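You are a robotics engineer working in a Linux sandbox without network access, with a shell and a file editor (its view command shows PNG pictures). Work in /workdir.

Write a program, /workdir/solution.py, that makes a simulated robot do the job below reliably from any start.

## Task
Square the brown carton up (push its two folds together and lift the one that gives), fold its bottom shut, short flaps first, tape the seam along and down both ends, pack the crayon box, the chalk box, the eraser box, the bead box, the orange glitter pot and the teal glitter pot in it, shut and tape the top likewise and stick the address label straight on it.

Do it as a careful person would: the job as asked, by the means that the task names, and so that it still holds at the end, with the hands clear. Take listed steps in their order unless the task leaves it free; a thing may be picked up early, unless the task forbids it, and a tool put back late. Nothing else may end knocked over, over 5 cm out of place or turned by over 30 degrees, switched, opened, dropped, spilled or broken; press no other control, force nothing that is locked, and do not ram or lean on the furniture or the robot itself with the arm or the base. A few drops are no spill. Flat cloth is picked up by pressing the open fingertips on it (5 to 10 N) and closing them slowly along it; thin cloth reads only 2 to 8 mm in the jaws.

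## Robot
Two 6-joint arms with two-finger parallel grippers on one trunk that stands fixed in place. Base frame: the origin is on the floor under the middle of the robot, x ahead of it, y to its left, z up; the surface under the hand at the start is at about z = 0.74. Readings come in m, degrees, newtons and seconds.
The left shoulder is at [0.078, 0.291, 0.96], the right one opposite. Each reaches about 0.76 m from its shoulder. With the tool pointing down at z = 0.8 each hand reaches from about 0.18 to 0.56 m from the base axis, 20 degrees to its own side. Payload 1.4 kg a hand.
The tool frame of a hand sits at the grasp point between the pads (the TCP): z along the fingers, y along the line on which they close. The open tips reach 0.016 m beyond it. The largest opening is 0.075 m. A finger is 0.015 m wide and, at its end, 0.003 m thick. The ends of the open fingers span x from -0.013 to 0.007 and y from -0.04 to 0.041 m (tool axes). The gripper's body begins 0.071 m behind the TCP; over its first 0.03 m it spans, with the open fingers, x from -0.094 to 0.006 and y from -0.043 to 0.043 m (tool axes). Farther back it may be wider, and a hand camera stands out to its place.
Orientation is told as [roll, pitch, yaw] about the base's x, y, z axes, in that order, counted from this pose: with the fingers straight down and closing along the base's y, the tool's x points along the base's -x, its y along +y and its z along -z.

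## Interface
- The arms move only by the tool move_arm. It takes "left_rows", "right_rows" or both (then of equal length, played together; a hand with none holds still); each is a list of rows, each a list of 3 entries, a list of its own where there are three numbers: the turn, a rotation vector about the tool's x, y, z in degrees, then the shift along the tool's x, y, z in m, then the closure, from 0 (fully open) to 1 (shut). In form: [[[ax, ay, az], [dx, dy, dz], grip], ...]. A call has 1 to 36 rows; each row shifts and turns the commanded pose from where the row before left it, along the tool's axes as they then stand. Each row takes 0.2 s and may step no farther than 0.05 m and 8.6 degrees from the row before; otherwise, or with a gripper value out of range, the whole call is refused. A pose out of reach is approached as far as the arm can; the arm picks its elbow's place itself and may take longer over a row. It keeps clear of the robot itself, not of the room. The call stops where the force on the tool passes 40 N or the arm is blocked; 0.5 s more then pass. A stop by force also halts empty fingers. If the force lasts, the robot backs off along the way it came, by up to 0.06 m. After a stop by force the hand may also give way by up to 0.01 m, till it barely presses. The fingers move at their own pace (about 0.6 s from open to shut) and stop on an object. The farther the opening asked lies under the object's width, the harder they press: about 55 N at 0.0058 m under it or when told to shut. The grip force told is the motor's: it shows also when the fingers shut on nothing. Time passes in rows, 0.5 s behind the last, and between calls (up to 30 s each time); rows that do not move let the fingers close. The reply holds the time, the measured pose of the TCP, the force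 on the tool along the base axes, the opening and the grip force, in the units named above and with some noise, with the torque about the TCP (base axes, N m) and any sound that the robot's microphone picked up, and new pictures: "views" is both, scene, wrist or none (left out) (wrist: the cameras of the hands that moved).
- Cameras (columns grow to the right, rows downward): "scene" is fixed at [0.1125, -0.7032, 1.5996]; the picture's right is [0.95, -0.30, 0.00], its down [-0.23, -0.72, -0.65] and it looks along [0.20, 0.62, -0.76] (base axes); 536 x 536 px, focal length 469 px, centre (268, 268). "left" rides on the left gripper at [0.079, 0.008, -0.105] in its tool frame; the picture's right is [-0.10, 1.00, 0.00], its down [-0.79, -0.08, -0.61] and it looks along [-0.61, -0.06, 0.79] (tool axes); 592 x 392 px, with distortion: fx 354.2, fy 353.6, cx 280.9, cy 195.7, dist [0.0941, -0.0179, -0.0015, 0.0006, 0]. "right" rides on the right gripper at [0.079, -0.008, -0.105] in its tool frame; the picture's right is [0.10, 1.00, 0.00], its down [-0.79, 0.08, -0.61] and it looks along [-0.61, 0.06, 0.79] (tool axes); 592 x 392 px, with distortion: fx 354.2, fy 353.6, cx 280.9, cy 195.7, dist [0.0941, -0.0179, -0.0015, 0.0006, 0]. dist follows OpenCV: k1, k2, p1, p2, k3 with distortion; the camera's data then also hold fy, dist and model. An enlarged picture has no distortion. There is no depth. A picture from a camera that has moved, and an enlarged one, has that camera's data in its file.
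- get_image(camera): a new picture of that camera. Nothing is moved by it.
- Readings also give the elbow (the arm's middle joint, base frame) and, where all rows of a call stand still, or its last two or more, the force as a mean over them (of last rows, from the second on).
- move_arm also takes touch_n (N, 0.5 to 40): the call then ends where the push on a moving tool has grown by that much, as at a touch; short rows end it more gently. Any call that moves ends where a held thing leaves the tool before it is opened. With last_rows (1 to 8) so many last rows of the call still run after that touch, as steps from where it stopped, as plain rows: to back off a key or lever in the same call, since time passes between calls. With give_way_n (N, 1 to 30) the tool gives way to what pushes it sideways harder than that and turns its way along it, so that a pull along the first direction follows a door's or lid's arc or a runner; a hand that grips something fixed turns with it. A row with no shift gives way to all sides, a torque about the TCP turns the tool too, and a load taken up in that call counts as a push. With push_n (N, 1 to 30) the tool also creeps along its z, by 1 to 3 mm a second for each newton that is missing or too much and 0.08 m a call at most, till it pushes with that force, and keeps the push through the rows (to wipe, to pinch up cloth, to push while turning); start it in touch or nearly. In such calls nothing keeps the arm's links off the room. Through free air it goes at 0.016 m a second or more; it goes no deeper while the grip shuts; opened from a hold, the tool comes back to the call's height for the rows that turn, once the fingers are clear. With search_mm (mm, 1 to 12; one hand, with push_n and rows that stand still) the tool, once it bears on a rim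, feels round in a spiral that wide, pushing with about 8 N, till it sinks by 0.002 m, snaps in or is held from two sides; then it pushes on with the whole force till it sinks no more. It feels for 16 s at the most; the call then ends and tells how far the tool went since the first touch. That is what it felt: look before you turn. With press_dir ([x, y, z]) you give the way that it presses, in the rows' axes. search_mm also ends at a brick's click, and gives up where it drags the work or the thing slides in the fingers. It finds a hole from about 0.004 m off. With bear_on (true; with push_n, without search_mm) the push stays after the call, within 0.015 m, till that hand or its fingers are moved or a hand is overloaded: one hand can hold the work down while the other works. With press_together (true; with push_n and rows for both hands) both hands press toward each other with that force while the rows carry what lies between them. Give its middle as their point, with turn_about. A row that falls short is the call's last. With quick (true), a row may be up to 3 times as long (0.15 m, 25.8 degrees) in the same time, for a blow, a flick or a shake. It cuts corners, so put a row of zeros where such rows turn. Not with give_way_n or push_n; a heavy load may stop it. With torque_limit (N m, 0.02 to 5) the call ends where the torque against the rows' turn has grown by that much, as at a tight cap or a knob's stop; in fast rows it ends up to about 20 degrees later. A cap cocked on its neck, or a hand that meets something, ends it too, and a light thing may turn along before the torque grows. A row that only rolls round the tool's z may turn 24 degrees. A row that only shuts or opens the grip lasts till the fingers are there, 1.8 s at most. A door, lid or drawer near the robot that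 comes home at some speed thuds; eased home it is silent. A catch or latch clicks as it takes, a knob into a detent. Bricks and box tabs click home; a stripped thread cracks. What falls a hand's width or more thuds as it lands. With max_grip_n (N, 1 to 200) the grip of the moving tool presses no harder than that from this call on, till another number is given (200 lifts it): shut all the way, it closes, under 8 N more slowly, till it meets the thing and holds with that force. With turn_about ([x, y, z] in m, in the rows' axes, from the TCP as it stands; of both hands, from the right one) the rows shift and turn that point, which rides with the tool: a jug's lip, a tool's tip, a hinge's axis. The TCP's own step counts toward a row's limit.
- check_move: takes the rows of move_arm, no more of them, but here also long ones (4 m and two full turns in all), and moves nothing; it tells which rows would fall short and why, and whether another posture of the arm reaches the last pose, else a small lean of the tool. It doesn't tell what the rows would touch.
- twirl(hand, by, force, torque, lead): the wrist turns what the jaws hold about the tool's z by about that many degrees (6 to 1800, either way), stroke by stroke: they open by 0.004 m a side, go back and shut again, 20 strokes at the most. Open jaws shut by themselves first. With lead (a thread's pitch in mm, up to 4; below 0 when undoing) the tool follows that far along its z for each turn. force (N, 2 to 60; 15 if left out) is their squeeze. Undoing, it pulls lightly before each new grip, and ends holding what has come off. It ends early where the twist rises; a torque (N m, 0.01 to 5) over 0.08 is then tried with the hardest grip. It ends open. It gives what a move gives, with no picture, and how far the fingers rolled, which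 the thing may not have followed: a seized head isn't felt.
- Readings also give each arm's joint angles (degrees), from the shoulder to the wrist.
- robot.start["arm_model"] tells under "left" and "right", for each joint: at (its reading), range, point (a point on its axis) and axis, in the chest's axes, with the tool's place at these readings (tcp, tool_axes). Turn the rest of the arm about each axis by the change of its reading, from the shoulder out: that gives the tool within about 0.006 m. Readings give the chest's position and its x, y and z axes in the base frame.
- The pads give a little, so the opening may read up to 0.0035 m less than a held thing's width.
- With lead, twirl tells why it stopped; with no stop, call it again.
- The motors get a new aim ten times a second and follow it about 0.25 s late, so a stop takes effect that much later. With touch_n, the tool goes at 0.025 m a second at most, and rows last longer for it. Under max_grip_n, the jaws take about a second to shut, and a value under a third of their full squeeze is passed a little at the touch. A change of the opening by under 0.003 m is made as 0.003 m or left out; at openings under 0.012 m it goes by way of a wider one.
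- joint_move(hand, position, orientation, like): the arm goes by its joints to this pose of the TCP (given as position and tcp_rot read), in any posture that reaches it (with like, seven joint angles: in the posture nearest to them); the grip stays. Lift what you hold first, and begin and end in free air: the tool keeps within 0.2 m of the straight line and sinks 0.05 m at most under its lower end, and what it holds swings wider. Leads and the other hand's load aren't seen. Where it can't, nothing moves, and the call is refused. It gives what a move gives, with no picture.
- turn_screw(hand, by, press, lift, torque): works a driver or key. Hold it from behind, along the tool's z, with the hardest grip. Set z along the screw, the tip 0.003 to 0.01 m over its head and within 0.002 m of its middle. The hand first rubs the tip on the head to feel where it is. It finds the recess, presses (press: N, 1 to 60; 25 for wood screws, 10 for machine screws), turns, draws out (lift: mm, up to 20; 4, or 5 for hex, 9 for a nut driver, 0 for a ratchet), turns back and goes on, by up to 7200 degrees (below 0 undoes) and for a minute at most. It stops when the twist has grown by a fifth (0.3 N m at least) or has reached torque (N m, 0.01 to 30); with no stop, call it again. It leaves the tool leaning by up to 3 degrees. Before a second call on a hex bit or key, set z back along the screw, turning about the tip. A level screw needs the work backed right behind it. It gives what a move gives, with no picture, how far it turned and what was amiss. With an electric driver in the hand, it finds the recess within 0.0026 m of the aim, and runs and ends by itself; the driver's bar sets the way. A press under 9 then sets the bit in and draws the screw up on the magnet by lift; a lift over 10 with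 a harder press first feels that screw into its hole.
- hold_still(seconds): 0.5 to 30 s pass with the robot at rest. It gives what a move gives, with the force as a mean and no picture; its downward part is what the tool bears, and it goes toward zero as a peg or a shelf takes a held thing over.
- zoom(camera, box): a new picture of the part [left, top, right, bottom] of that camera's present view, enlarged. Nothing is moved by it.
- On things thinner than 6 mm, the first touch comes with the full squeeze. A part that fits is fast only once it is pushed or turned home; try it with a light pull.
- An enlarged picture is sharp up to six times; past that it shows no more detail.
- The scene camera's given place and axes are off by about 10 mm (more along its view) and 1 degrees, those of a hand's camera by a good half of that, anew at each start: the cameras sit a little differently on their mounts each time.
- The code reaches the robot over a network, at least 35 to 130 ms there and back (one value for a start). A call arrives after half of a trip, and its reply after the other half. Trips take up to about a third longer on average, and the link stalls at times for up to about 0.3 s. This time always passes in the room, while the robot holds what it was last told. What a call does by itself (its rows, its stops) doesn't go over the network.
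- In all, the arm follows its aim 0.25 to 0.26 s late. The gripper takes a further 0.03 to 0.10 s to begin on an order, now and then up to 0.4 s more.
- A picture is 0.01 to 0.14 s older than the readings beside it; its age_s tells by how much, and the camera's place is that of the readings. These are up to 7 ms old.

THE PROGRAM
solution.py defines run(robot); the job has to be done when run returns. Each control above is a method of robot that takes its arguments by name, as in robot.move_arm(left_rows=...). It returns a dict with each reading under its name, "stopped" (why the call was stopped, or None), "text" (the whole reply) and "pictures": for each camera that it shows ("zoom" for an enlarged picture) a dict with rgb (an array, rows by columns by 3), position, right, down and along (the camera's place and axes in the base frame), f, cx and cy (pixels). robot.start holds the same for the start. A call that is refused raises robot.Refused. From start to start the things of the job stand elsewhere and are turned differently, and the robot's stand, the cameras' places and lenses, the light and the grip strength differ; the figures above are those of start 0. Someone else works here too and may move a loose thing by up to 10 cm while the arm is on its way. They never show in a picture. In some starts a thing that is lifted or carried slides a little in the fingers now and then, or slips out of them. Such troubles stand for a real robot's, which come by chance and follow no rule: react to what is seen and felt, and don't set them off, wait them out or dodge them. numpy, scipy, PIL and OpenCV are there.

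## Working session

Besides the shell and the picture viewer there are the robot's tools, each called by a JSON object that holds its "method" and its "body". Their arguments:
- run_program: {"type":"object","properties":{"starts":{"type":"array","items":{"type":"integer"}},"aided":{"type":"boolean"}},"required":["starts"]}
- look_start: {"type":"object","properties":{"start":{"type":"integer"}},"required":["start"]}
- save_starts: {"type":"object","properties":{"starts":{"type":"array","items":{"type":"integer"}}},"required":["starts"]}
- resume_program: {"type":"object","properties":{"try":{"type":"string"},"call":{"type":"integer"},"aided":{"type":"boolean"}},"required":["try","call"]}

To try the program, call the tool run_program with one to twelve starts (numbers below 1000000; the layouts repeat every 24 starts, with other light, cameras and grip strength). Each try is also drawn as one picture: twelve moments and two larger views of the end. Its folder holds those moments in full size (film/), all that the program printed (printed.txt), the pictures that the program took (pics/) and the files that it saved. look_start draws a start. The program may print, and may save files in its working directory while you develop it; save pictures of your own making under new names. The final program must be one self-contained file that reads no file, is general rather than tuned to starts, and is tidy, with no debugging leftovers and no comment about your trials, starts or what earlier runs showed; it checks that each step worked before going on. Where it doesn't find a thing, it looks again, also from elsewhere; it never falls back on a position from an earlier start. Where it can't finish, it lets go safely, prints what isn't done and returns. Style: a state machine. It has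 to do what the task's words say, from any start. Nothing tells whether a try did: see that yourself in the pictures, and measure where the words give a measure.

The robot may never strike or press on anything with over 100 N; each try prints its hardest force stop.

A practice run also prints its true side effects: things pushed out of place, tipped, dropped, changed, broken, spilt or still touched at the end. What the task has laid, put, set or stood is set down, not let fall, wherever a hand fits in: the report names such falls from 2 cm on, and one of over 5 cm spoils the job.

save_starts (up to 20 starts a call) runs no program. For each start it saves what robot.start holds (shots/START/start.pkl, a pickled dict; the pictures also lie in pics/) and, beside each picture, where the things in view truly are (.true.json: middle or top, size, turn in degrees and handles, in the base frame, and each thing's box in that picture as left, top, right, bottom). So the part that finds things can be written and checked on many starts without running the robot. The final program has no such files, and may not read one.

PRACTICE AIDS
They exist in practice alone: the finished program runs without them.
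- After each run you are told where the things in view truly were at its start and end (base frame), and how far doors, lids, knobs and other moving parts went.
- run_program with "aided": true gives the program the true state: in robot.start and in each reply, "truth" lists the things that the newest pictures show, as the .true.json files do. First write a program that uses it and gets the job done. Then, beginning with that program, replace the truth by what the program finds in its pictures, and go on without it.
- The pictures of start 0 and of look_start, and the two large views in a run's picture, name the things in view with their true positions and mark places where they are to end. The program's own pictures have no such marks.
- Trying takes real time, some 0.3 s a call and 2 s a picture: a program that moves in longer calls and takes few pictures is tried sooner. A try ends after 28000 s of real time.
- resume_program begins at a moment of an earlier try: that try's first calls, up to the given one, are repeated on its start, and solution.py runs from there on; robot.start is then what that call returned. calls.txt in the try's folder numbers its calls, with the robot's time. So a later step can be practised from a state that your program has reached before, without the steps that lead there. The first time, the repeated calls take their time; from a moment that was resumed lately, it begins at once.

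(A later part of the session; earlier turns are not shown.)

```bash
cd /workdir && cat src/g7_see.py
```

```text
# ---------------------------------------------------------------- finding things
#
# A thing is found by painting its outline over a picture and moving it until it covers its own colours.

def tint(own, otherwise=0.3, background=is_table):
    """Evidence for a thing in each pixel: 1 for its own colour, -1 for the background's."""
    return lambda rgb: np.where(own(rgb), 1, np.where(background(rgb), -1, otherwise)).astype(np.float32)


def hued(hues, saturations, values=(45, 999)):
    return lambda rgb: coloured(rgb, hues, saturations, values)


def is_bright_green(rgb):
    return coloured(rgb, (105, 160), (.28, 1)) & (rgb[..., 1] - (rgb[..., 0] + rgb[..., 2]) / 2 > 41)


def is_orange(rgb):
    return coloured(rgb, (14, 35), (.57, 1), (150, 999)) | coloured(rgb, (14, 27), (.46, 1), (170, 999))


def is_yellow(rgb):
    return coloured(rgb, (41, 70), (.38, 1), (45, 999)) | coloured(rgb, (45, 62), (.3, 1), (160, 999))


def is_white(rgb):
    return coloured(rgb, (0, 360), (0, .2), (135, 999)) & ~is_table(rgb)


def drum(x, y, radius, low, high):
    return np.array([vec(x + radius * cos(a), y + radius * sin(a), z) for a in range(0, 360, 20) for z in (low, high)])


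def brick(low, high, frame=BASE):
    return corners_of(block(frame, low, high))


# A look has layers, each a tint and the convex parts that have it, the ways that the thing may be turned, and how it lies.
Look = namedtuple("Look", "layers yaws lying", defaults=[BASE])
COLOURS = {"crayon box": is_yellow, "chalk box": is_bright_green,
           "eraser box": hued((250, 285), (.2, 1)), "bead box": hued((318, 352), (.14, .6)),
           "orange glitter pot": is_orange, "teal glitter pot": hued((174, 196), (.38, 1))}
CARD_FACE = Pose(np.zeros(3), rot(Y, 25))
LOOKS = {name: Look([(tint(COLOURS[name]), [drum(0, 0, good.size[0] / 2, 0, good.size[2]) if is_round(good) else rim(good)])],
                    [0] if is_round(good) else range(0, 180, 10)) for name, good in GOODS.items()}
RED, HANDLE = tint(hued((348, 372), (.42, 1)), -.6), brick((-.153, -.028, .013), (-.028, -.006, .045))
LOOKS["gun"] = Look([(RED, [drum(.032, .009, .034, .052, .056), HANDLE])], range(0, 360, 8))
ROLL = drum(.032, .009, .053, .005, .053)
FALLEN_GUN = Look([(RED, [HANDLE]), (tint(hued((22, 48), (.5, 1)), -.6), [ROLL[ROLL[:, 1] < 0]])], range(0, 360, 8), ON_EDGE)
LOOKS["feeder"] = Look([(tint(hued((190, 260), (.08, .6), (10, 130)), 0), [brick((-.031, -.058, 0), (.083, .058, .072))]),
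                        (tint(is_white, -.6), [brick((*-LABEL / 2, .075), (*LABEL / 2, .075))])], range(0, 360, 10))
LOOKS["card"] = Look([(tint(is_white, .5), [brick((0, -.21, 0), (.003, .21, .297), CARD_FACE)])], range(-40, 41, 10))
BROWN = hued((14, 50), (.24, .9), (25, 999))
BOARD, LABELLED_BOARD = tint(BROWN, -.1, lambda rgb: is_table(rgb) | is_white(rgb)), tint(BROWN, 0)

Fit = namedtuple("Fit", "found own contrast seen")
UNSEEN = Fit(None, 0.0, 0.0, 0.0)


def merit(fit):
    return fit.own * fit.contrast


class View:
    """A picture redrawn round a point, as evidence for the layers of a look."""

    SIZE = 200

    def __init__(self, camera, middle, radius, tints):
        away = middle - camera.pose.p
        self.pose = Pose(camera.pose.p, axes(away, x=camera.pose.R[:, 0]))
        self.f = self.SIZE / 2 * np.sqrt(max(dot(away, away) / radius ** 2 - 1, .7))
        across = (np.arange(self.SIZE) - (self.SIZE - 1) / 2) / self.f
        spots = self.pose @ np.stack(np.broadcast_arrays(across, across[:, None], 1.0), -1)
        self.rgb, self.seen = camera.colours(spots)
        self.evidence = [test(self.rgb) * self.seen for test in tints]

    def project(self, points):
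        local = self.pose.local(points)
        return local[..., :2] * (self.f / np.maximum(local[..., 2:], .02)) + (self.SIZE - 1) / 2

    def masks(self, layers):
        picture = np.zeros((self.SIZE, self.SIZE), np.uint8)
        for number, parts in enumerate(layers, 1):
            for part in parts:
                cv2.fillConvexPoly(picture, cv2.convexHull((16 * self.project(part) + .5).astype(np.int32)), number, shift=4)
        return [(picture == number + 1).view(np.uint8) for number in range(len(layers))]

    def score(self, layers):
        return sum(cv2.mean(evidence, mask)[0] * cv2.countNonZero(mask)
                   for evidence, mask in zip(self.evidence, self.masks(layers)))

    def evidence_round(self, layers):
        """For the last layer: the evidence within its outline and round it, and how much of it is seen."""
        mask = self.masks(layers)[-1]
        ring = cv2.dilate(mask, np.ones((17, 17), np.uint8)) > cv2.dilate(mask, np.ones((5, 5), np.uint8))
        within = self.evidence[-1][(mask > 0) & self.seen]
        return within, self.evidence[-1][ring & self.seen], len(within) / max(mask.sum(), 1)


def judged(views, found, layers):
    within, ring, seen = zip(*(view.evidence_round(layers) for view in views))
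    within, ring = np.concatenate(within), np.concatenate(ring)
    if min(len(within), len(ring)) < 20:
        return UNSEEN
    return Fit(found, (within == 1).mean(), within.mean() - ring.mean(), sum(seen))


def search(score, spread, rounds=20):
    """The numbers with the highest score, sought at random in a cloud that narrows round the best ones."""
    random, size = np.random.default_rng(0), 12 + 4 * len(spread)
    weights = np.log(size // 4 + .5) - np.log(np.arange(1, size // 4 + 1))
    weights /= weights.sum()
    best, cloud = np.zeros(len(spread)), np.diag(np.square(spread) + 1e-14)
    for _ in range(rounds):
        steps = random.normal(size=(size, len(spread))) @ np.linalg.cholesky(cloud).T
        good = steps[np.argsort([-score(best + step) for step in steps])[:len(weights)]]
        best, cloud = best + weights @ good, .5 * cloud + .5 * good.T @ (good * weights[:, None])
    return best


def layers_at(look, place):
    return [[place @ part for part in parts] for _, parts in look.layers]


def views_of(cameras, points, margin, tints):
    middle = (points.min(0) + points.max(0)) / 2
    return [View(camera, middle, np.linalg.norm(points - middle, axis=1).max() + margin, tints) for camera in cameras]


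def locate(cameras, look, place, spread=.01, turns=(0,)):
    """Where a thing lies that is near a place, turned from it by about one of these angles."""
    anchor = place @ look.layers[0][1][0].mean(0)
    starts = [place.turned(rot(Z, turn), anchor) for turn in turns]
    points = np.vstack([part for start in starts for parts in layers_at(look, start) for part in parts])
    views = views_of(cameras, points, .01 + 2 * spread, [test for test, _ in look.layers])

    def score(place):
        return sum(view.score(layers_at(look, place)) for view in views)

    def varied(x):
        return start.turned(rot(Z, x[2]), anchor).shifted(vec(x[0], x[1], 0))

    start = max(starts, key=score)
    found = varied(search(lambda x: score(varied(x)), (spread, spread, 8.0 * (len(look.yaws) > 1))))
    return judged(views, found, layers_at(look, found))


def spot(camera, look):
    """The likeliest place of a thing anywhere in a picture."""
    test, part = look.layers[0][0], look.lying @ look.layers[0][1][0]
    anchor, step = part.mean(0), .002
    size = np.sqrt(part[:, :2].var(0).mean())
    points = grid((.1, -.75), (1.05, .75), step, TABLE + (part[:, 2].max() + anchor[2]) / 2)
    colours, seen = camera.colours(points)
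    own = cv2.resize(((test(colours) == 1) & seen).astype(np.float32), None, fx=.5, fy=.5, interpolation=cv2.INTER_AREA)
    points = points[:2 * own.shape[0]:2, :2 * own.shape[1]:2]
    density = cv2.GaussianBlur(own, (0, 0), .35 * size / step) - cv2.GaussianBlur(own, (0, 0), size / step)
    fits = []
    for _ in range(3):
        at = points[np.unravel_index(density.argmax(), density.shape)]
        density[np.linalg.norm(points - at, axis=-1) < 2 * size] = 0
        fit = locate([camera], look, level(*(at - anchor)[:2], TABLE, 0) @ look.lying, size / 3, look.yaws)
        fits.append(fit if fit is UNSEEN else locate([camera], look, fit.found, size / 6, (0, 90)[:1 + (len(look.yaws) == 18)]))
    return max(fits, key=lambda fit: merit(fit) * min(fit.seen / .4, 1))


def table_top(camera):
    """The corners of what a picture shows of the table. Each edge is where most rows of its green end."""
    points = grid((.1, -.9), (1.3, .9), .005, TABLE)
    colours, seen = camera.colours(points)
    green = is_table(colours) & seen
    shade = np.log((colours + 5) / np.median(colours[green & (inside(TABLE_MIDDLE, points) > 0)], 0))
    pieces, _ = ndimage.label(ndimage.binary_opening(green & (np.ptp(shade, axis=-1) < .16), iterations=3))
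    sizes = np.bincount(pieces.ravel())
    green = (pieces > 0) & (sizes[pieces] > sizes[1:].max() / 5)
    x, y = (np.where(green, points[..., k], np.nan) for k in range(2))
    x, y = x[:, green.any(0)], y[green.any(1)]
    (near, far), (right, left) = ((np.percentile(np.nanmin(side, k), 25), np.percentile(np.nanmax(side, k), 75))
                                  for k, side in enumerate((x, y)))
    return vec((near, right), (far, right), (far, left), (near, left))


def grounded(carton):
    return carton._replace(pose=carton.pose.shifted((TABLE - panel_corners(carton)[..., 2].min()) * Z))


def panel_corners(carton):
    return np.array([corners_of(panel) for panel in carton.panels])


def open_edges(carton, eye):
    """Points on the edges of the upper flaps and on the corners of the walls, their directions,
    which of them lie on a cut edge that shows the board's flutes, and which are in sight."""
    panels = carton.panels
    frames, halves = stack([panel.pose for panel in panels]), np.array([panel.half for panel in panels])
    along = np.linspace(-.85, .85, 6)
    spots = vec(*[(0, t, 1) for t in np.linspace(-.9, .9, 20)], *[(0, s, t) for s in (1, -1) for t in along])
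    points = frames.p[:8, None] + np.einsum("nij,nkj->nki", frames.R[:8], spots * halves[:8, None])
    directions = np.where(spots[:, 2:] == 1, frames.R[:8, None, :, 1], frames.R[:8, None, :, 2])
    points, directions = points.reshape(-1, 3), directions.reshape(-1, 3)
    start, end = (np.einsum("nji,nkj->nki", frames.R, p - frames.p[:, None]) for p in (points, eye[None]))
    part = start[..., :1] / (start[..., :1] - end[..., :1] + 1e-9)
    crossed = (np.abs(start + part * (end - start))[..., 1:] < halves[:, None, 1:]).all(-1)
    cut = np.outer(np.arange(8) > 3, spots[:, 2] == 1).ravel()
    return points, directions, cut, ~(crossed & (np.abs(start[..., 0]) > .005) & (part[..., 0] > 0)).any(0)


def locate_carton(cameras, carton, spread=.012, turn=6.0, shear=0.0, bend=(6.0,) * 4, board=BOARD):
    """The carton as it stands or lies, from a guess and how far its place, corner and upper flaps may be off."""
    views = views_of(cameras, panel_corners(carton).reshape(-1, 3), .015 + 2 * spread, [board])
    slopes = [np.dstack(np.gradient(cv2.GaussianBlur(np.log(view.rgb.sum(-1) + 30), (0, 0), .9))[::-1]) * view.seen[..., None]
              for view in views]
    spreads = vec(spread, spread, turn, shear, *bend)

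    def varied(x):
        pose = carton.pose.turned(rot(Z, x[2]), carton.pose.p).shifted(vec(x[0], x[1], 0))
        corner = np.clip(carton.corner + np.clip(x[3], -55, 55), 2, 178)
        return grounded(Carton(pose, corner, tuple(np.clip(carton.upper + x[4:], -40, 100).round(2)), carton.lower))

    def score(x, sharp=0.0):
        guess = varied(x)
        total = sum(view.score([panel_corners(guess)]) for view in views) - 12 * np.sum(np.log1p((x / (spreads + 1e-6)) ** 2 / 2))
        for view, slope in zip(views, slopes) if sharp else ():
            points, directions, cut, shown = open_edges(guess, view.pose.p)
            pixels = view.project(points)
            along = unit(view.project(points + .01 * directions) - pixels)
            there = cv2.remap(slope, pixels[None].astype(np.float32), None, cv2.INTER_LINEAR)[0]
            step, flutes = np.abs(dot(there, along[:, ::-1] * vec(-1, 1))), np.abs(dot(there, along)) * cut
            total += sharp * (np.minimum(step / .06, 1) + 1.5 * np.minimum(flutes / .04, 1)) @ shown
        return total

    x = search(score, spreads, 16)
    for _ in range(3):
        before = x
        for side in np.argsort(bend)[::-1][:np.count_nonzero(bend)]:
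            changes = [change for change in np.arange(-25, 101, 2.5) - carton.upper[side] if abs(change) <= 4 * bend[side]]
            x = max((x + (change - x[4 + side]) * np.eye(8)[4 + side] for change in changes), key=lambda x: score(x, 6))
        settled = np.abs(x - before).max() < 12
        fine = np.minimum(spreads, vec(.002, .002, 1, 1.5, 3, 3, 3, 3) * (1 if settled else 4))
        x = x + search(lambda step: score(x + step, 6), fine, 12)
        if settled:
            break
    rivals = [varied(x)] + [varied(x)._replace(upper=SHUT)] * (min(bend) > 20)
    return max((judged(views, rival, [panel_corners(rival)]) for rival in rivals), key=merit)


def across_the_seam(camera, carton, points):
    """Colours at points of the carton's seam (middle row) and on bare board to both sides, and which are seen."""
    return camera.colours(carton.pose @ (points + vec(-.052, 0, .052)[:, None, None] * Y))


def tape_on_lid(camera, carton):
    """The part of the seam that shows tape, which from above is less blue than the board."""
    points = vec(*[(x, y, HINGE_HEIGHT[LEFT] + SKIN) for x in np.linspace(-.095, .095, 20) for y in (-.006, .006)])
    colours, seen = across_the_seam(camera, carton, points)
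    blue = colours[..., 2] / (colours[..., 0] + 1)
    beside = np.where(seen, blue, 9)[::2].min(0)
    seen = seen[1] & (beside < 9)
    return (blue[1] < beside - .05)[seen].mean() if seen.mean() > .3 else np.nan


def tape_on_end(camera, carton, end):
    """The same for an end wall, where the tape has another hue than the board, or gleams."""
    points = vec(*[(end * END, y, HINGE_HEIGHT[LEFT] - z) for y in np.linspace(-.012, .012, 5) for z in (.023, .027, .031)])
    colours, seen = across_the_seam(camera, carton, points)
    shades, seen = np.log(colours + 5), seen.all(0)
    red, green, blue = (shades[1] - shades[::2].mean(0)).T
    unlike = np.abs(green - red) / .05 + np.abs(blue - red) / .2 + red.clip(0) / .15
    return (unlike > 1.5)[seen].mean() if seen.mean() > .3 else np.nan


def is_sure(fit, seen=.5):
    return fit.own > .2 and fit.contrast > .8 and fit.seen > seen


def outline_of(name, place):
    """The block that the arms keep away from."""
    if name in GOODS:
        return solid(GOODS[name], place)
    return {"gun": block(place, (-.155, -.065, 0), (.155, .065, .06)), "feeder": block(place, (-.057, -.066, 0), (.091, .066, .08)),
            "card": block(place @ CARD_FACE, (0, -.21, 0), (.15, .21, .3))}[name]


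class Eyes:
    """Knows where the things lie, and looks for them again when asked."""

    LOOKOUTS = [vec(x, y, TABLE) for x, y in ((.45, .35), (.45, -.35), (.6, .15), (.6, -.1), (.35, .1))]

    def __init__(self, body):
        self.body, self.places = body, {}

    def on_table(self, points):
        """How far points lie within the table's edges."""
        return inside(self.body.table, points)

    def note(self, name, place):
        self.places[name], self.body.things[name] = place, outline_of(name, place)
        return place

    def unmistakable(self, name, camera):
        """The picture for finding one of the goods, with the carton and the gun's roll of tape marked as unseen."""
        carton, gun = self.body.things.get("carton"), self.places.get("gun")
        if name not in GOODS:
            return camera
        camera = camera.placed(camera.pose)
        camera.clear = camera.clear.copy()
        for points in ([panel_corners(carton).reshape(-1, 3)] if isinstance(carton, Carton) else []) + (
                [gun @ drum(.032, .009, .066, 0, .06)] if gun else []):
            if camera.pose.local(points)[:, 2].min() > .03:
                cv2.fillConvexPoly(camera.clear, cv2.convexHull(camera.project(points).astype(np.int32)), 0)
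        return camera

    def overviews(self, likely=(), margin=0.0):
        """Pictures of the table: from the scene camera, and then from hands that are free to look round.

        They begin at the likely spots, and never look quite the same way twice, because their fingers hide things."""
        body = self.body
        body.park(*body.idle)
        camera = body.overview()
        if body.table is TABLE_MIDDLE:
            body.table = table_top(camera)
        yield camera.confine(body.table, margin)
        for target in [*likely, *self.LOOKOUTS]:
            hand = "left" if target[1] > 0 else "right"
            if hand in body.idle:
                camera = body.view(hand, target + body.random.uniform(-1, 1, 3) * vec(.04, .04, 0), .4)
                body.park(hand)
                yield camera.confine(body.table, margin)

    def seek(self, *names, **hints):
        """Look for things all over the table; give the names of those that were not found."""
        missing = list(names)
        for camera in self.overviews(**hints):
            for name in list(missing):
                fit = spot(self.unmistakable(name, camera), LOOKS[name]); seen(name, fit, [camera])
                if name == "gun" and fit.own < .72:
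                    fit = max(fit, spot(camera, FALLEN_GUN), key=lambda fit: merit(fit) * (fit.seen > .4)); seen(name, fit, [camera])
                if is_sure(fit, .25 if name == "card" else .4):
                    self.note(name, fit.found)
                    missing.remove(name)
            if not missing:
                break
        return missing

    def find(self, name):
        """Find a thing again, first where it last lay. The gun's handle may stick out over the table's edge."""
        if self.seek(name, likely=[self.places[name].p], margin=.12 * (name == "gun")):
            raise Trouble(f"the {name} is not to be seen")
        return self.places[name]

    def confirm(self, name, hand):
        """Whether a hand's camera, or else the scene camera, shows the thing about where it was; notes just where."""
        was, cameras = self.places[name], [self.body.picture(hand)]
        if name in GOODS:
            cameras.append(self.unmistakable(name, self.body.look(was.p, .12)))
        fit = locate(cameras, LOOKS[name] if is_flat(was) else FALLEN_GUN, was, .006); seen(name, fit, cameras)
        if is_sure(fit, .2):
            return near(self.note(name, fit.found), was, .012, 8)
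        self.find(name)
        return False

    def gone(self, name, hand):
        """Whether bare table shows where one of the goods has just been seen."""
        layers = layers_at(LOOKS[name], self.places[name])
        cameras = [self.body.picture(hand), self.unmistakable(name, self.body.look(self.places[name].p, .12))]
        views = views_of(cameras, layers[0][0], .01, [LOOKS[name].layers[0][0]])
        within = np.concatenate([view.evidence_round(layers)[0] for view in views]); log("   gone?", len(within), np.round((within == -1).sum() / max(len(within), 1), 2))
        return (within == -1).sum() > .35 * len(within) + 50

    def flat(self, guess=None):
        """The frame of the flat carton: near a guess, or anywhere on the table."""
        body = self.body
        flat = guess and flat_from_edges([body.look(guess.p, .28)], guess)
        for camera in () if flat else self.overviews():
            flat = spot_flat(camera)
            close = flat and (body.look(flat.p, .28) if near(camera.pose, body.scene.pose, .1, 10) else camera)
            flat = flat and facing_of_flat(close, flat)
            flat = flat and (flat_from_edges([close], flat) or flat)
            if flat:
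                break
        if not flat:
            raise Trouble("the flat carton is not to be seen")
        body.things["carton"] = moved(FLAT, flat); seen("flat", flat, [])
        return flat

    def glance(self, guess, hand, **doubt):
        """The carton as the scene camera and a hand's camera show it just now; the guess if they do not."""
        cameras = [self.body.picture(hand), self.body.look(guess.pose.p + .03 * Z, .26)]
        fit = locate_carton(cameras, guess, spread=.011, turn=4, **doubt); seen("carton", fit, cameras, guess, doubt)
        self.body.things["carton"] = fit.found if fit.own > .6 and fit.contrast > 1.2 else guess
        return self.body.things["carton"]

    def carton(self, guesses, views=1, **doubt):
        """The carton as it is now, from the best of these guesses and at least so many views; None if it is like none."""
        body, guess = self.body, guesses[0]
        points = panel_corners(guess).reshape(-1, 3)
        body.things["carton"] = guess
        body.unblock(points)
        cameras = [body.look(points.mean(0), .26)]
        for hand in [None] + body.idle[::-1]:
            if hand:
                cameras.append(body.view(hand, guess.pose.p, .38, guess.pose.R @ vec(-SIDE[hand], 0, 1)))
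                body.park(hand)
            if len(cameras) < min(views, 1 + len(body.idle)):
                continue
            fit = max((locate_carton(cameras, other, **doubt) for other in guesses), key=merit); seen("carton", fit, cameras, guess, doubt)
            if fit.own > .62 and fit.contrast > 1.35 and fit.seen > .55:
                body.things["carton"] = fit.found
                return fit.found
        return None

    def tape_missing(self, carton):
        """Whether the seam or an end wall is seen to lack tape."""
        body = self.body
        lid, ends = tape_on_lid(body.look(carton.pose.p + .04 * Z, .15), carton), []
        for hand, end in zip(HANDS, (-1, 1)):
            camera = body.view(hand, carton.pose @ vec(end * END, 0, .025), .24, carton.pose.R @ vec(end, 0, .5)); keep(camera, "tape_" + hand); dump(camera, "tape_" + hand, carton=carton)
            lid = np.fmax(lid, tape_on_lid(camera, carton)) if hand == "left" else lid
            ends.append(tape_on_end(camera, carton, end))
            body.park(hand)
        log("  tape seen", np.round([lid, *ends], 2))
        return (vec(lid, *ends) < (.92, .4, .4)).any()

    def in_carton(self, name, carton):
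        """Whether the left hand's camera, from right over the carton, shows one of the goods in it."""
        good = GOODS[name]
        top = FLOOR + good.goes_to[2] + good.size[2]
        camera = self.body.view("left", carton.pose @ vec(good.goes_to[0] / 2, 0, top), .3, keen=1800); keep(camera, "in_" + name); dump(camera, "in_" + name, carton=carton)
        colours, seen = camera.colours(carton.pose @ grid((-.1, -.07), (.1, .07), .003, top))
        own = COLOURS[name](colours) | (name == "chalk box") & is_table(colours); log("   in carton", ndimage.binary_opening(own & seen, np.ones((2, 2))).sum(), seen.mean().round(2), ints(1000 * carton.pose.local(camera.pose.p)))
        return ndimage.binary_opening(own & seen, np.ones((2, 2))).sum() > 14

    def label(self, place, slope=0.0):
        """The fit of the label near its place on the lid, sloping down to it by this much; None if it is not there."""
        sheet = brick((-LABEL[0], -LABEL[1] / 2, 0), (0, LABEL[1] / 2, 0), Pose(LABEL[0] / 2 * X, rot(Y, slope)))
        cameras = [self.body.look(place.p, .15)]
        for last in (False, True):
            if last:
                cameras.append(self.body.view("left", place.p, .3))
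            fit = locate(cameras, Look([(tint(is_white, -.6), [sheet])], (0, 180)), place, .012); seen("label", fit, cameras, place)
            if fit.own > .5 and fit.seen > (.3 if last else .55):
                return fit
        return None

    def posture(self, guess):
        """The carton as it stands while it is being turned over. Its outline is the same either way up."""
        body = self.body
        body.park(*HANDS)
        cameras = [body.look(guess.pose.p, .32)]
        for hand in HANDS:
            cameras.append(body.view(hand, guess.pose.p, .42, vec(-.5, SIDE[hand], .8)))
            body.park(hand)
        for spread, turn in ((.02, 8), (.06, 25)):
            fits = [locate_carton(cameras, carton, spread, turn, bend=(0,) * 4) for carton in postures(guess)[:2]]; [seen("carton", fit, cameras, guess, {}) for fit in fits]
            fit = max(fits, key=merit)
            if fit.own > .85 and fit.contrast > 1.4 and abs(merit(fits[0]) - merit(fits[1])) > .15:
                upright = fit is fits[0] and guess.upper != SHUT and not tape_on_lid(cameras[0], fit.found) > .85; log("  tape on lid", tape_on_lid(cameras[0], fit.found))
                body.things["carton"] = postures(fit.found)[2] if upright else fit.found
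                return body.things["carton"]
        raise Trouble("the carton is not as expected")
```

```bash
cd /workdir && cat src/d_body.py; cat dev/y7.py; cat dev/b.sh
```

```text
# ---------------------------------------------------------------- moving and looking

STAND = block(BASE, (-.16, -.44, .5), (.16, .44, .935))
MAST = block(BASE, (-.16, -.05, .8), (-.03, .05, 1.7))
CLUTTER = block(BASE, (.15, -1, .5), (1.2, 1, .80))
PARKING = {"left": (55, 75, 95, 115), "right": (-77, -95, -115)}
TABLE_TOP = block(BASE, (.15, -1, .5), (1.2, 1, TABLE))
HAND_ROOM, STAND_ROOM, FREE_AIR = .025, .016, .022
FREE = np.zeros(3)
SIGHT = unit(vec(0, -.15, 1))
ATTITUDES = np.array([pointing(toward, tilt, roll) for toward in range(-120, 121, 20) for tilt in (12, 24, 36, 48, 60, 72)
                      for roll in range(-180, 180, 30)])


def crowding(rooms, enough=18):
    """The cost of the poses on a way (last axis) that have less than enough room."""
    return (np.maximum(enough - rooms, 0) ** 2).sum(-1)


def smoothest(rooms, costs=0.0):
    """One attitude for each row of rooms, with room in each and little turning between them."""
    turns = np.degrees(np.arccos(np.clip((np.einsum("aij,bij->ab", ATTITUDES, ATTITUDES) - 1) / 2, -1, 1)))
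    total, choices = 30 * ATTITUDES[:, 2, 2], []
    for cost in crowding(rooms[:, :, None]) + costs:
        steps = total + .04 * turns ** 2
        choices.append(steps.argmin(1))
        total = steps.min(1) + cost
    chosen = [total.argmin()]
    for choice in choices[:0:-1]:
        chosen.insert(0, choice[chosen[0]])
    log("  attitudes", ints([r[c] for r, c in zip(rooms, chosen)]), ints(100 * ATTITUDES[chosen[0], :, 2]), ints(100 * ATTITUDES[chosen[-1], :, 2]))
    return ATTITUDES[chosen]


class Body:
    """Both arms and the cameras, worked in true coordinates."""

    def __init__(self, robot):
        self.robot = robot
        self.arms = {hand: Arm(hand, robot.start) for hand in HANDS}
        self.left, self.right = self.arms["left"], self.arms["right"]
        self.scene = Camera(robot.start["pictures"]["scene"])
        self.scene_error = BASE
        self.table = TABLE_MIDDLE
        self.gains = {name: colour_gains(Camera(picture), self.table) for name, picture in robot.start["pictures"].items()}
        self.things, self.heard = {}, ""
        self.random = np.random.default_rng(1)
        self.parks = {hand: self.parking(hand) for hand in HANDS}

    def parking(self, hand):
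        """The pose beside the robot in which an arm hides least of the work from the scene camera."""
        arm = self.arms[hand]
        points = np.vstack([grid(*area).reshape(-1, 3) for area in (
            ((.25, -.45), (.75, .55), .04, TABLE), ((.28, -.2), (.64, .22), .03, TABLE), ((.36, -.17), (.58, .07), .03, .93))])
        poses = {toward: Pose(arm.foot + vec(.31 * cos(toward), .31 * sin(toward), .031), rot(Z, toward - 15 * SIDE[hand]) @ DOWN)
                 for toward in PARKING[hand]}
        return poses[min(poses, key=lambda toward: self.hidden(hand, arm.angles(poses[toward]), points) + .0004 * abs(toward))]

    def hidden(self, hand, q, points):
        """The part of these points that an arm hides from the scene camera."""
        eye = self.scene.pose.p
        middles, radii = self.arms[hand].balls(q[None])
        return (np.linalg.norm(np.cross(unit(points - eye)[:, None], middles[0] - eye), axis=-1) < radii).any(1).mean()

    def read(self, reply):
        for arm in self.arms.values():
            arm.read(reply)
        self.heard += "".join(re.findall("heard:.*", reply["text"]))
        return reply

    def other(self, hand):
        return self.right if hand == "left" else self.left

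    def play(self, paths, **options):
        """Run rows of (motor angles, grip, force) for one or both hands.

        Each joint is told a little more than wanted, to make up for its friction."""
        count = max(len(path) for path in paths.values())
        commands = {hand: [] for hand in paths}
        for hand, path in paths.items():
            arm = self.arms[hand]
            aim, lead = arm.aim, arm.lead
            for q, grip, force in list(path) + [path[-1]] * (count - len(path)):
                pushed = np.clip(lead + 4 * (q - aim), np.minimum(lead, -FRICTION), np.maximum(lead, FRICTION))
                aim, lead, bias = q, pushed, arm.bias_for(q, force)
                p, R, _, _ = chain(hand, np.clip(aim + lead + bias, LIMITS[:, 0] + .5, LIMITS[:, 1] - .5))
                commands[hand].append((Pose(p[0], R[0]), grip, aim, lead, bias, force))
        steps, origins = {hand: [] for hand in paths}, []
        for k in range(count):
            spans = {hand: (commands[hand][k - 1][0] if k else self.arms[hand].sent, commands[hand][k][0])
                     for hand in paths}
            parts = int(max(max(norm(b.p - a.p) / .0495, norm(rotvec(a.R.T @ b.R)) / 8.5)
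                            for a, b in spans.values())) + 1
            origins += [k] * parts
            for hand, (a, b) in spans.items():
                steps[hand] += [(a.toward(b, (n + 1) / parts),) + commands[hand][k][1:] for n in range(parts)]
        for first in range(0, len(origins), 36):
            stopped = self.send({hand: rows[first:first + 36] for hand, rows in steps.items()}, options)
            if stopped:
                harmless = re.search(r"row (\d+).*(the held thing left|short by 0\.0[01])", stopped)
                if not harmless or any(self.arms[hand].held and self.arms[hand].width < .01 for hand in paths):
                    raise Trouble(stopped[:100])
                done = origins[min(first + int(harmless[1]), len(origins)) - 1] + ("short" in harmless[2])
                if done < count:
                    self.play({hand: path[min(done, len(path) - 1):] for hand, path in paths.items()}, **options)
                return

    def send(self, steps, options):
        """One call of the robot; gives the reason if it ended early."""
        arguments = dict(options)
        for hand, rows in steps.items():
            arm = self.arms[hand]
            arguments[hand + "_rows"] = []
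            for pose, arm.grip, arm.aim, arm.lead, arm.bias, arm.force in rows:
                step = arm.sent.inverse() @ pose
                arguments[hand + "_rows"].append([rotvec(step.R).tolist(), step.p.tolist(), float(arm.grip)])
                arm.sent = pose
        reply = self.read(self.robot.move_arm(**arguments))
        stopped = reply["stopped"] or next((line for line in reply["text"].splitlines() if "out of reach" in line), None)
        if stopped:
            self.left.astray = self.right.astray = True
            for hand in steps:
                arm = self.arms[hand]
                arm.sent, arm.aim, arm.force = read_pose(reply, hand), arm.q, np.zeros(3)
                arm.lead = arm.bias = np.zeros(6)
        return stopped

    def move(self, left=None, right=None, speed=.15, spin=35, **options):
        """Take the hands through poses in straight lines, in step with each other.

        An entry is a pose, a grip, a force to press with, or a tuple of these."""
        ways = {hand: way if isinstance(way, list) else [way]
                for hand, way in (("left", left), ("right", right)) if way is not None}
        paths = {hand: [] for hand in ways}
        now = {hand: [self.arms[hand].aimed, self.arms[hand].grip, self.arms[hand].force] for hand in ways}
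        for k in range(max(len(way) for way in ways.values())):
            goals = {hand: list(now[hand]) for hand in ways}
            for hand, way in ways.items():
                entry = way[min(k, len(way) - 1)]
                for part in entry if type(entry) is tuple else [entry]:
                    goals[hand][0 if isinstance(part, Pose) else 1 + np.ndim(part)] = part
            rows = int(max(max(norm(goals[hand][0].p - now[hand][0].p) / speed,
                               norm(rotvec(now[hand][0].R.T @ goals[hand][0].R)) / spin,
                               norm(goals[hand][2] - now[hand][2]) / 12)
                           for hand in ways) * 5 - 1e-3) + 1
            for hand, (goal, grip, force) in goals.items():
                start, _, before = now[hand]
                paths[hand] += [(start.toward(goal, part), grip, before + part * (force - before))
                                for part in np.arange(1, rows + 1) / rows]
            now = goals
        self.play({hand: list(self.arms[hand].in_joints(path)) for hand, path in paths.items()}, **options)

    def settle(self, *hands, within=.0015, tries=3):
        """In free air, work off what friction and load have left of the way."""
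        for _ in range(tries):
            paths = {}
            for arm in (self.arms[hand] for hand in hands):
                pose, aimed = arm.pose, arm.aimed
                if norm(pose.p - aimed.p) + .002 * norm(rotvec(pose.R.T @ aimed.R)) > within + .001:
                    short = arm.aim - arm.q + WIND_UP * arm.strain
                    way = np.sign(short)
                    enough = np.maximum(way * arm.lead + np.abs(short), np.minimum(
                        .85 * FRICTION, way * arm.strain + 1.7 * FRICTION))
                    arm.lead = np.where(np.abs(short) > .12, way * np.minimum(enough, 4 + arm.weight), arm.lead)
                    paths[arm.hand] = [(arm.aim, arm.grip, arm.force)] * 2
            if not paths:
                return
            self.play(paths)

    def bear(self, hand, way, along=vec(1, 1, 1)):
        """Go through (pose, force) steps against something that yields, pressing harder where the hand lags along these axes."""
        more = np.zeros(3)
        for pose, force in way:
            self.move(**{hand: (pose, force + more)}, speed=.06)
            more = more + .7 * along * self.arms[hand].wanting; arms("bear", [hand])
            more *= min(1, 5 / (norm(more) + 1e-9))

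    def drag(self, lefts, rights, force):
        """Press a thing on the table with both hands and lead it through poses, pulling harder where they lag."""
        pulls = np.zeros((2, 3))
        for k in [*range(len(lefts)), *[-1] * 5]:
            self.move(*zip((lefts[k], rights[k]), pulls - force * Z), speed=.05, spin=20); arms("drag")
            if k < 0 and max(norm(arm.lag[:2]) for arm in self.arms.values()) < .005:
                return
            pulls = (pulls + .5 * vec(self.left.wanting, self.right.wanting) * vec(1, 1, 0)).clip(-3, 3)

    def clamp(self, lefts, rights, force):
        """Lead a thing between the two hands' fingertips through poses, as long as it stays between them.

        They press along the line between them as it is at each step, or else the soft arms would skew."""
        span = norm(lefts[0] @ TIP - rights[0] @ TIP)
        for left, right in zip([lefts[0], *lefts], [rights[0], *rights]):
            axis = unit(self.left.tip - self.right.tip)
            self.move((left, -force * axis), (right, force * axis), speed=.05, spin=20); arms("clamp")
            if norm(self.left.tip - self.right.tip) < span - .022:
                return

    def shove(self, lefts, rights, pushes):
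        """Push a thing through poses with a fingertip of each hand, ever harder while they lag."""
        forces = np.full((2, 1), 1.5)
        for k in [*range(1, len(lefts)), *[-1] * 12]:
            self.move(*zip((lefts[k], rights[k]), forces * pushes[k]), speed=.05, spin=20); arms("shove %s" % forces.ravel().round(1))
            lags = -dot(vec(self.left.lag, self.right.lag), pushes[k])
            if k < 0 and lags.sum() < .002:
                return
            forces = (forces + 130 * lags[:, None]).clip(0, 8)

    def shut(self, hand, force=200):
        """Close the jaws with at most this force, and wait until they are at rest."""
        for _ in range(4):
            before = self.arms[hand].width
            self.move(**{hand: [1] * 3}, max_grip_n=force)
            if before - self.arms[hand].width < .001:
                return

    def wait(self, seconds):
        self.read(self.robot.hold_still(seconds=seconds))

    def clearance(self, hand, q, obstacles, partner=None, width=None, touched=(), force=FREE):
        """For each row of motor angles, the least distance of the arm and its load from things.

        Only the fingertips may meet what is `touched`; `partner` is the other arm's motor angles."""
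        arm, other = self.arms[hand], self.other(hand)
        middles, radii = arm.balls(q, width)
        gaps = [(distance_to(box, middles) - radii).min(1) for box in obstacles]
        gaps += [np.delete(distance_to(box, middles) - radii, TIP_BALLS, 1).min(1) + .004 for box in touched]
        slim = np.minimum(radii, .022)
        slim[HAND_BALLS] += STAND_ROOM
        gaps += [(distance_to(box, middles[:, 4:]) - slim[4:]).min(1) for box in (STAND, MAST)]
        own = np.linalg.norm(middles[:, LINKS:, None] - middles[:, None, :3], axis=-1)
        gaps.append((own - radii[LINKS:, None] - radii[:3]).min((1, 2)) - .04)
        if partner is not None:
            mine, my_radii = arm.claim(q, middles, radii, force)
            theirs, their_radii = other.claim(partner, *other.balls(partner), other.force)
            apart = np.linalg.norm(mine[:, :, None] - theirs[0], axis=-1)
            gaps.append((apart - my_radii[:, None] - their_radii).min((1, 2)) - HAND_ROOM)
        return np.min(gaps, 0)

    def ease(self, hand, poses, obstacles=(), **more):
        """For a stack of poses: the room at each, in degrees or millimetres, whichever is less."""
        q = self.arms[hand].angles(poses)
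        room = room_in_joints(q)
        hopeful = room > -5
        if hopeful.any():
            room[hopeful] = np.minimum(room[hopeful], 1000 * self.clearance(hand, q[hopeful], obstacles, **more) + 5)
        return room

    def easiest(self, hand, ways, obstacles=(), **more):
        """For ways of equally many poses: the least room on each."""
        poses = stack([pose for way in ways for pose in way])
        return self.ease(hand, poses, obstacles, **more).reshape(len(ways), -1).min(1)

    def rooms(self, hand, points, obstacles, touched):
        """The room for shut fingertips at each point (rows) in each attitude; `touched` has a list for each point."""
        return np.array([self.ease(hand, tip_at(point, ATTITUDES), obstacles, width=0, touched=there)
                         for point, there in zip(points, touched)])

    def attitude(self, hand, points, obstacles, touched, partners, tilt=90, force=FREE):
        """The tool axes with the most room for shut fingertips at these points, wherever the other arm is.

        They lean by more than `tilt` only if there is hardly any room otherwise."""
        rooms = self.rooms(hand, points, obstacles, touched)
        chosen = np.argsort(-np.min(rooms, 0))[:250]
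        rooms = [room[chosen] for room in rooms] + [
            self.ease(hand, tip_at(point, ATTITUDES[chosen]), width=0, partner=q, force=force)
            for q in partners for point in points[1:]]
        rise = ATTITUDES[chosen, 2, 2]
        beyond = room_in_joints(self.arms[hand].angles(tip_at(points[0], ATTITUDES[chosen]))) < -2
        best = np.argmin(crowding(np.transpose(rooms)) + 30 * rise + 900 * (rise > -cos(tilt)) + 1e6 * beyond)
        log("  attitude", hand, ints(np.array(rooms)[:, best]), ints(100 * ATTITUDES[chosen[best], :, 2]))
        return ATTITUDES[chosen[best]]

    def hulls(self, but=None):
        return [getattr(thing, "hull", thing) for name, thing in self.things.items() if name != but]

    @property
    def outlines(self):
        """What a hand in free air keeps away from."""
        return [CLUTTER, *self.hulls()]

    @property
    def surroundings(self):
        """All things but the carton."""
        return self.hulls(but="carton")

    @property
    def solids(self):
        """The same in detail, for a hand that is in among it."""
        return [TABLE_TOP, *(part for thing in self.things.values() for part in getattr(thing, "panels", [thing]))]

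    def way_out(self, hand, q, width=None):
        """Motor angles of a short straight way from these angles into free air."""
        arm, more = self.arms[hand], dict(partner=self.other(hand).q, width=width)
        if self.clearance(hand, q[None], self.outlines, **more)[0] > FREE_AIR:
            return q[None]
        pose, count = arm.pose_at(q), 1500
        mix, scatter, length = self.random.uniform((0, 0, .015), (1, 1, .2), (count, 3)).T[:, :, None]
        shift = length * unit(mix * Z - (1 - mix) * pose.R[:, 2] + .5 * scatter * self.random.normal(size=(count, 3)))
        turn = 2.5 * length * scatter * self.random.normal(size=(count, 3))

        def angles(chosen, parts):
            R = Rotation.from_rotvec((turn[chosen, None] * parts[:, None] ** 2).reshape(-1, 3)).as_matrix()
            tips = pose @ TIP + (shift[chosen, None] * parts[:, None]).reshape(-1, 3)
            return arm.angles(tip_at(tips, R @ pose.R))

        least_room = min(3.0, room_in_joints(q))
        ends = angles(np.arange(count), np.ones(1))
        lack = np.maximum(FREE_AIR - self.clearance(hand, ends, self.outlines, **more),
                          .01 * (least_room - room_in_joints(ends))).clip(0)
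        cost = length[:, 0] + .1 * np.linalg.norm(turn, axis=1) + 20 * lack
        chosen, parts = np.argsort(cost)[:160], np.linspace(0, 1, 11)
        ways = angles(chosen, parts)
        gaps = self.clearance(hand, ways, self.solids, **more).reshape(len(chosen), -1)
        wanted = np.minimum(.015, gaps[:, :1] + .25 * length[chosen] * parts)
        lack = np.maximum(wanted - gaps, .01 * (least_room - room_in_joints(ways).reshape(gaps.shape))).max(1)
        best = np.argmin(cost[chosen] + 20 * lack)
        if lack[best] > .004 or cost[chosen[best]] > .25: log("way_out", hand, "lack %.3f cost %.2f start %.3f" % (lack[best], cost[chosen[best]], gaps[0, 0]))
        return ways.reshape(len(chosen), -1, 6)[best]

    def route(self, hand, start, goal, width=None):
        """Motor angles of a way through free air: straight, or by one or two stops."""
        more = dict(obstacles=self.outlines, partner=self.other(hand).q, width=width)
        ends = np.array([start, goal])
        at_ends = self.clearance(hand, ends, **more) - .003
        room = min(3.0, *room_in_joints(ends))

        def shortfall(stops):
            q = np.vstack([np.linspace(a, b, int(np.abs(b - a).max() / 2.5) + 2) for a, b in zip(stops, stops[1:])])
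            wanted = np.minimum(.03, (at_ends + .0007 * np.abs(q[:, None] - ends).max(-1)).min(1))
            return max((wanted - self.clearance(hand, q, **more)).max(), .01 * (room - room_in_joints(q).min()))

        ways = [[start, goal]]
        for k in range(400):
            spread = vec(20, 22, 22, 25, 18, 10) * (.2 + k / 200)
            parts = [self.random.uniform(.15, .85)] if k % 2 else [.15, .85]
            lifted = spread * (self.random.normal(size=6) - vec(0, .7, .2, .3, 0, 0))
            ways.append([start] + [start + part * (goal - start) + lifted
                                   + .4 * spread * self.random.normal(size=6) for part in parts] + [goal])
        ways.sort(key=lambda stops: sum(norm((b - a) * vec(2, 2, 2, 1, 1, .5)) for a, b in zip(stops, stops[1:])))
        best, least = None, np.inf
        for k in range(1200):
            stops = ways[k] if k < len(ways) else [start, *(
                stop + 5 * self.random.normal(size=6) for stop in (best if len(best) > 2 else ways[1])[1:-1]), goal]
            lack = shortfall(stops)
            if lack < least:
                best, least = stops, lack
            if least <= .00001 * k:
                return best
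        raise Trouble(f"no free way for the {hand} arm")

    def leave(self, hand):
        """Draw the hand out from among things."""
        self.follow(hand, [(self.way_out(hand, self.arms[hand].aim), .45, self.arms[hand].grip)])

    def regain(self, hand):
        """Rows are steps from the commanded pose, which is only roughly known after a stop. So name it outright."""
        arm = self.arms[hand]
        self.leave(hand)
        turn = Rotation.from_matrix(arm.sent.R @ DOWN).as_euler("xyz", degrees=True)
        with suppress(self.robot.Refused):
            reply = self.robot.joint_move(hand=hand, position=arm.sent.p.tolist(), orientation=turn.tolist(), like=arm.joints)
            arm.astray = bool(self.read(reply)["stopped"])

    def travel(self, hand, pose, grip=None, pace=1.0):
        """Go to a pose through free air, round whatever is in the way."""
        arm = self.arms[hand]
        if arm.astray:
            self.regain(hand)
        goal = arm.angles(pose)
        if room_in_joints(goal) < -3:
            raise Trouble(f"the {hand} arm cannot reach")
        width = None if grip is None else WIDEST * (1 - grip)
        out, into = self.way_out(hand, arm.aim), self.way_out(hand, goal, width)[::-1]
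        across = self.route(hand, out[-1], into[0], None if grip is None else max(width, arm.width))
        grip = arm.grip if grip is None else grip
        self.follow(hand, [(out, .45, arm.grip), (np.array(across), pace, grip), (into, .45, grip)])

    def follow(self, hand, legs):
        """Run legs of (stops, pace, grip), straight in the motors' angles from stop to stop."""
        path = []
        for stops, pace, grip in legs:
            if len(stops) < 2:
                continue
            q = np.vstack([np.linspace(a, b, 12, endpoint=False) for a, b in zip(stops, stops[1:])] + [stops[-1]])
            p, R, _, _ = chain(hand, q)
            turns = Rotation.from_matrix(R[:-1].transpose(0, 2, 1) @ R[1:]).magnitude()
            rows = np.max([np.linalg.norm(np.diff(p, axis=0), axis=1) / .042, np.degrees(turns) / 7.5,
                           np.abs(np.diff(q, axis=0)).max(1) / 11], 0) / pace
            rows = np.r_[0, np.cumsum(rows)]
            times = np.r_[np.linspace(0, rows[-1], int(rows[-1]) + 2)[1:], rows[-1]]
            path += [(vec(*(np.interp(t, rows, joint) for joint in q.T)), grip, FREE) for t in times]
        if path:
            self.play({hand: path})

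    def approach(self, hand, pose, grip=None, back=.05):
        """Travel to where a straight run along the fingers leads to the pose."""
        self.travel(hand, drawn_back(pose, back), grip)
        self.settle(hand)

    def park(self, *hands):
        for hand in hands:
            if norm(self.arms[hand].aimed.p - self.parks[hand].p) > .03:
                self.travel(hand, self.parks[hand])

    def eye(self, hand):
        """The true pose of a hand's camera in the tool's axes."""
        arm = self.arms[hand]
        return Pose(arm.mount.p + arm.errors[16:19], from_rotvec(arm.errors[19:22]) @ arm.mount.R)

    def picture(self, name, box=None):
        """A picture, or an enlarged part of one, in the table's usual colours and with the camera's true pose."""
        if box is None:
            camera = Camera(self.robot.get_image(camera=name)["pictures"][name])
        else:
            camera = Camera(self.robot.zoom(camera=name, box=[int(side) for side in box])["pictures"]["zoom"])
        camera.pose = self.scene_error @ camera.pose if name == "scene" else self.arms[name].pose @ self.eye(name)
        self.gains[name] = colour_gains(camera, self.table, self.gains[name])
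        if self.gains[name] is not None:
            camera.rgb = camera.rgb * self.gains[name].astype(np.float32)
        for arm in self.arms.values():
            middles, radii = arm.balls(arm.q[None])
            camera.hide(middles[0], radii)
        return camera

    def look(self, around, size=.25):
        """The scene camera's picture, enlarged round a point."""
        seen = self.scene.placed(self.scene_error @ self.scene.pose)
        rows, columns = seen.clear.shape
        half = min(seen.f[0] * size / norm(around - seen.pose.p), rows / 2 - 1)
        u, v = np.clip(seen.project(around), half, vec(columns, rows) - half - 1)
        return self.picture("scene", (u - half, v - half, u + half, v + half))

    def overview(self):
        """The scene camera's whole picture at twice its size, pieced together from four."""
        v, u = (side // 2 for side in self.scene.clear.shape)
        pieces = [[self.picture("scene", (left, top, left + u, top + v)) for left in (0, u)] for top in (0, v)]
        camera = pieces[0][0]
        camera.rgb, camera.clear = (np.vstack([np.hstack([getattr(piece, part) for piece in row]) for row in pieces])
                                    for part in ("rgb", "clear"))
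        return camera

    def viewpoint(self, hand, target, distance, R):
        """The tool pose with these axes whose camera has the target over the fingertips."""
        return Pose(target - R @ (self.eye(hand) @ (distance * SIGHT)), R)

    def lookout(self, hand, target, distance, side=Z, keen=300):
        """The tool pose from which a hand's camera sees a target, from as near and as much from one side as the arm easily gets."""
        arm, views = self.arms[hand], []
        for farther in (0, .25, .5, .8):
            poses = self.viewpoint(hand, target, distance * (1 + farther), ATTITUDES)
            rooms = self.ease(hand, poses, self.outlines, partner=self.other(hand).q)
            costs = (crowding(rooms[:, None], 28) + keen * ATTITUDES @ self.eye(hand).R @ SIGHT @ unit(side)
                     + .15 * np.abs(arm.angles(poses) - arm.aim).sum(1) + 500 * farther)
            views.append((costs.min(), Pose(poses.p[costs.argmin()], poses.R[costs.argmin()])))
        return min(views, key=lambda view: view[0])[1]

    def view(self, hand, target, distance=.28, side=Z, keen=300):
        self.travel(hand, self.lookout(hand, target, distance, side, keen), 0)
        self.wait(.5)
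        return self.picture(hand)

    @property
    def idle(self):
        """The hands that neither hold nor press anything."""
        return [hand for hand, arm in self.arms.items() if arm.held is None and not arm.pinching and not arm.force.any()]

    def unblock(self, points):
        """Park the idle hands that hide some of these points from the scene camera."""
        for hand in self.idle:
            if self.hidden(hand, self.arms[hand].q, points) > .08:
                self.park(hand)
SNAPS = False
def experiment(job, body):
    drive(job, ('tape',), 6)
    def tape():
        del job.tape, body.things['gun']
        raise Trouble('test: gun forgotten')
    job.__class__ = type('Job', (Job,), {})
    once = job.__class__
    def fake(self):
        del once.tape, body.things['gun']
        raise Trouble('test: gun forgotten')
    once.tape = fake
    drive(job, ('turn',), 6)
#!/bin/bash
# usage: dev/b.sh experiment.py [RUNDIR/CALL ...] ; builds solution.py with the dev harness and these checkpoints (chosen by the clock)
cd /workdir; cat src/*.py > tmp/lib.py; cat src/*.py dev/devlib.py "$1" > solution.py; shift
echo "RESUME = {}" >> solution.py
for c in "$@"; do d=runs/${c%/*}; n=${c#*/}; f=$(ls -t $d/ck_$(printf %04d $n)_* | tail -1); t=$(awk -v n=$n '$1==n{print $2}' $d/calls.txt)
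echo "RESUME[$t] = '$(base64 -w0 $f)'" >> solution.py; echo "resume: $f at $t"; done
python3 -m py_compile solution.py
```

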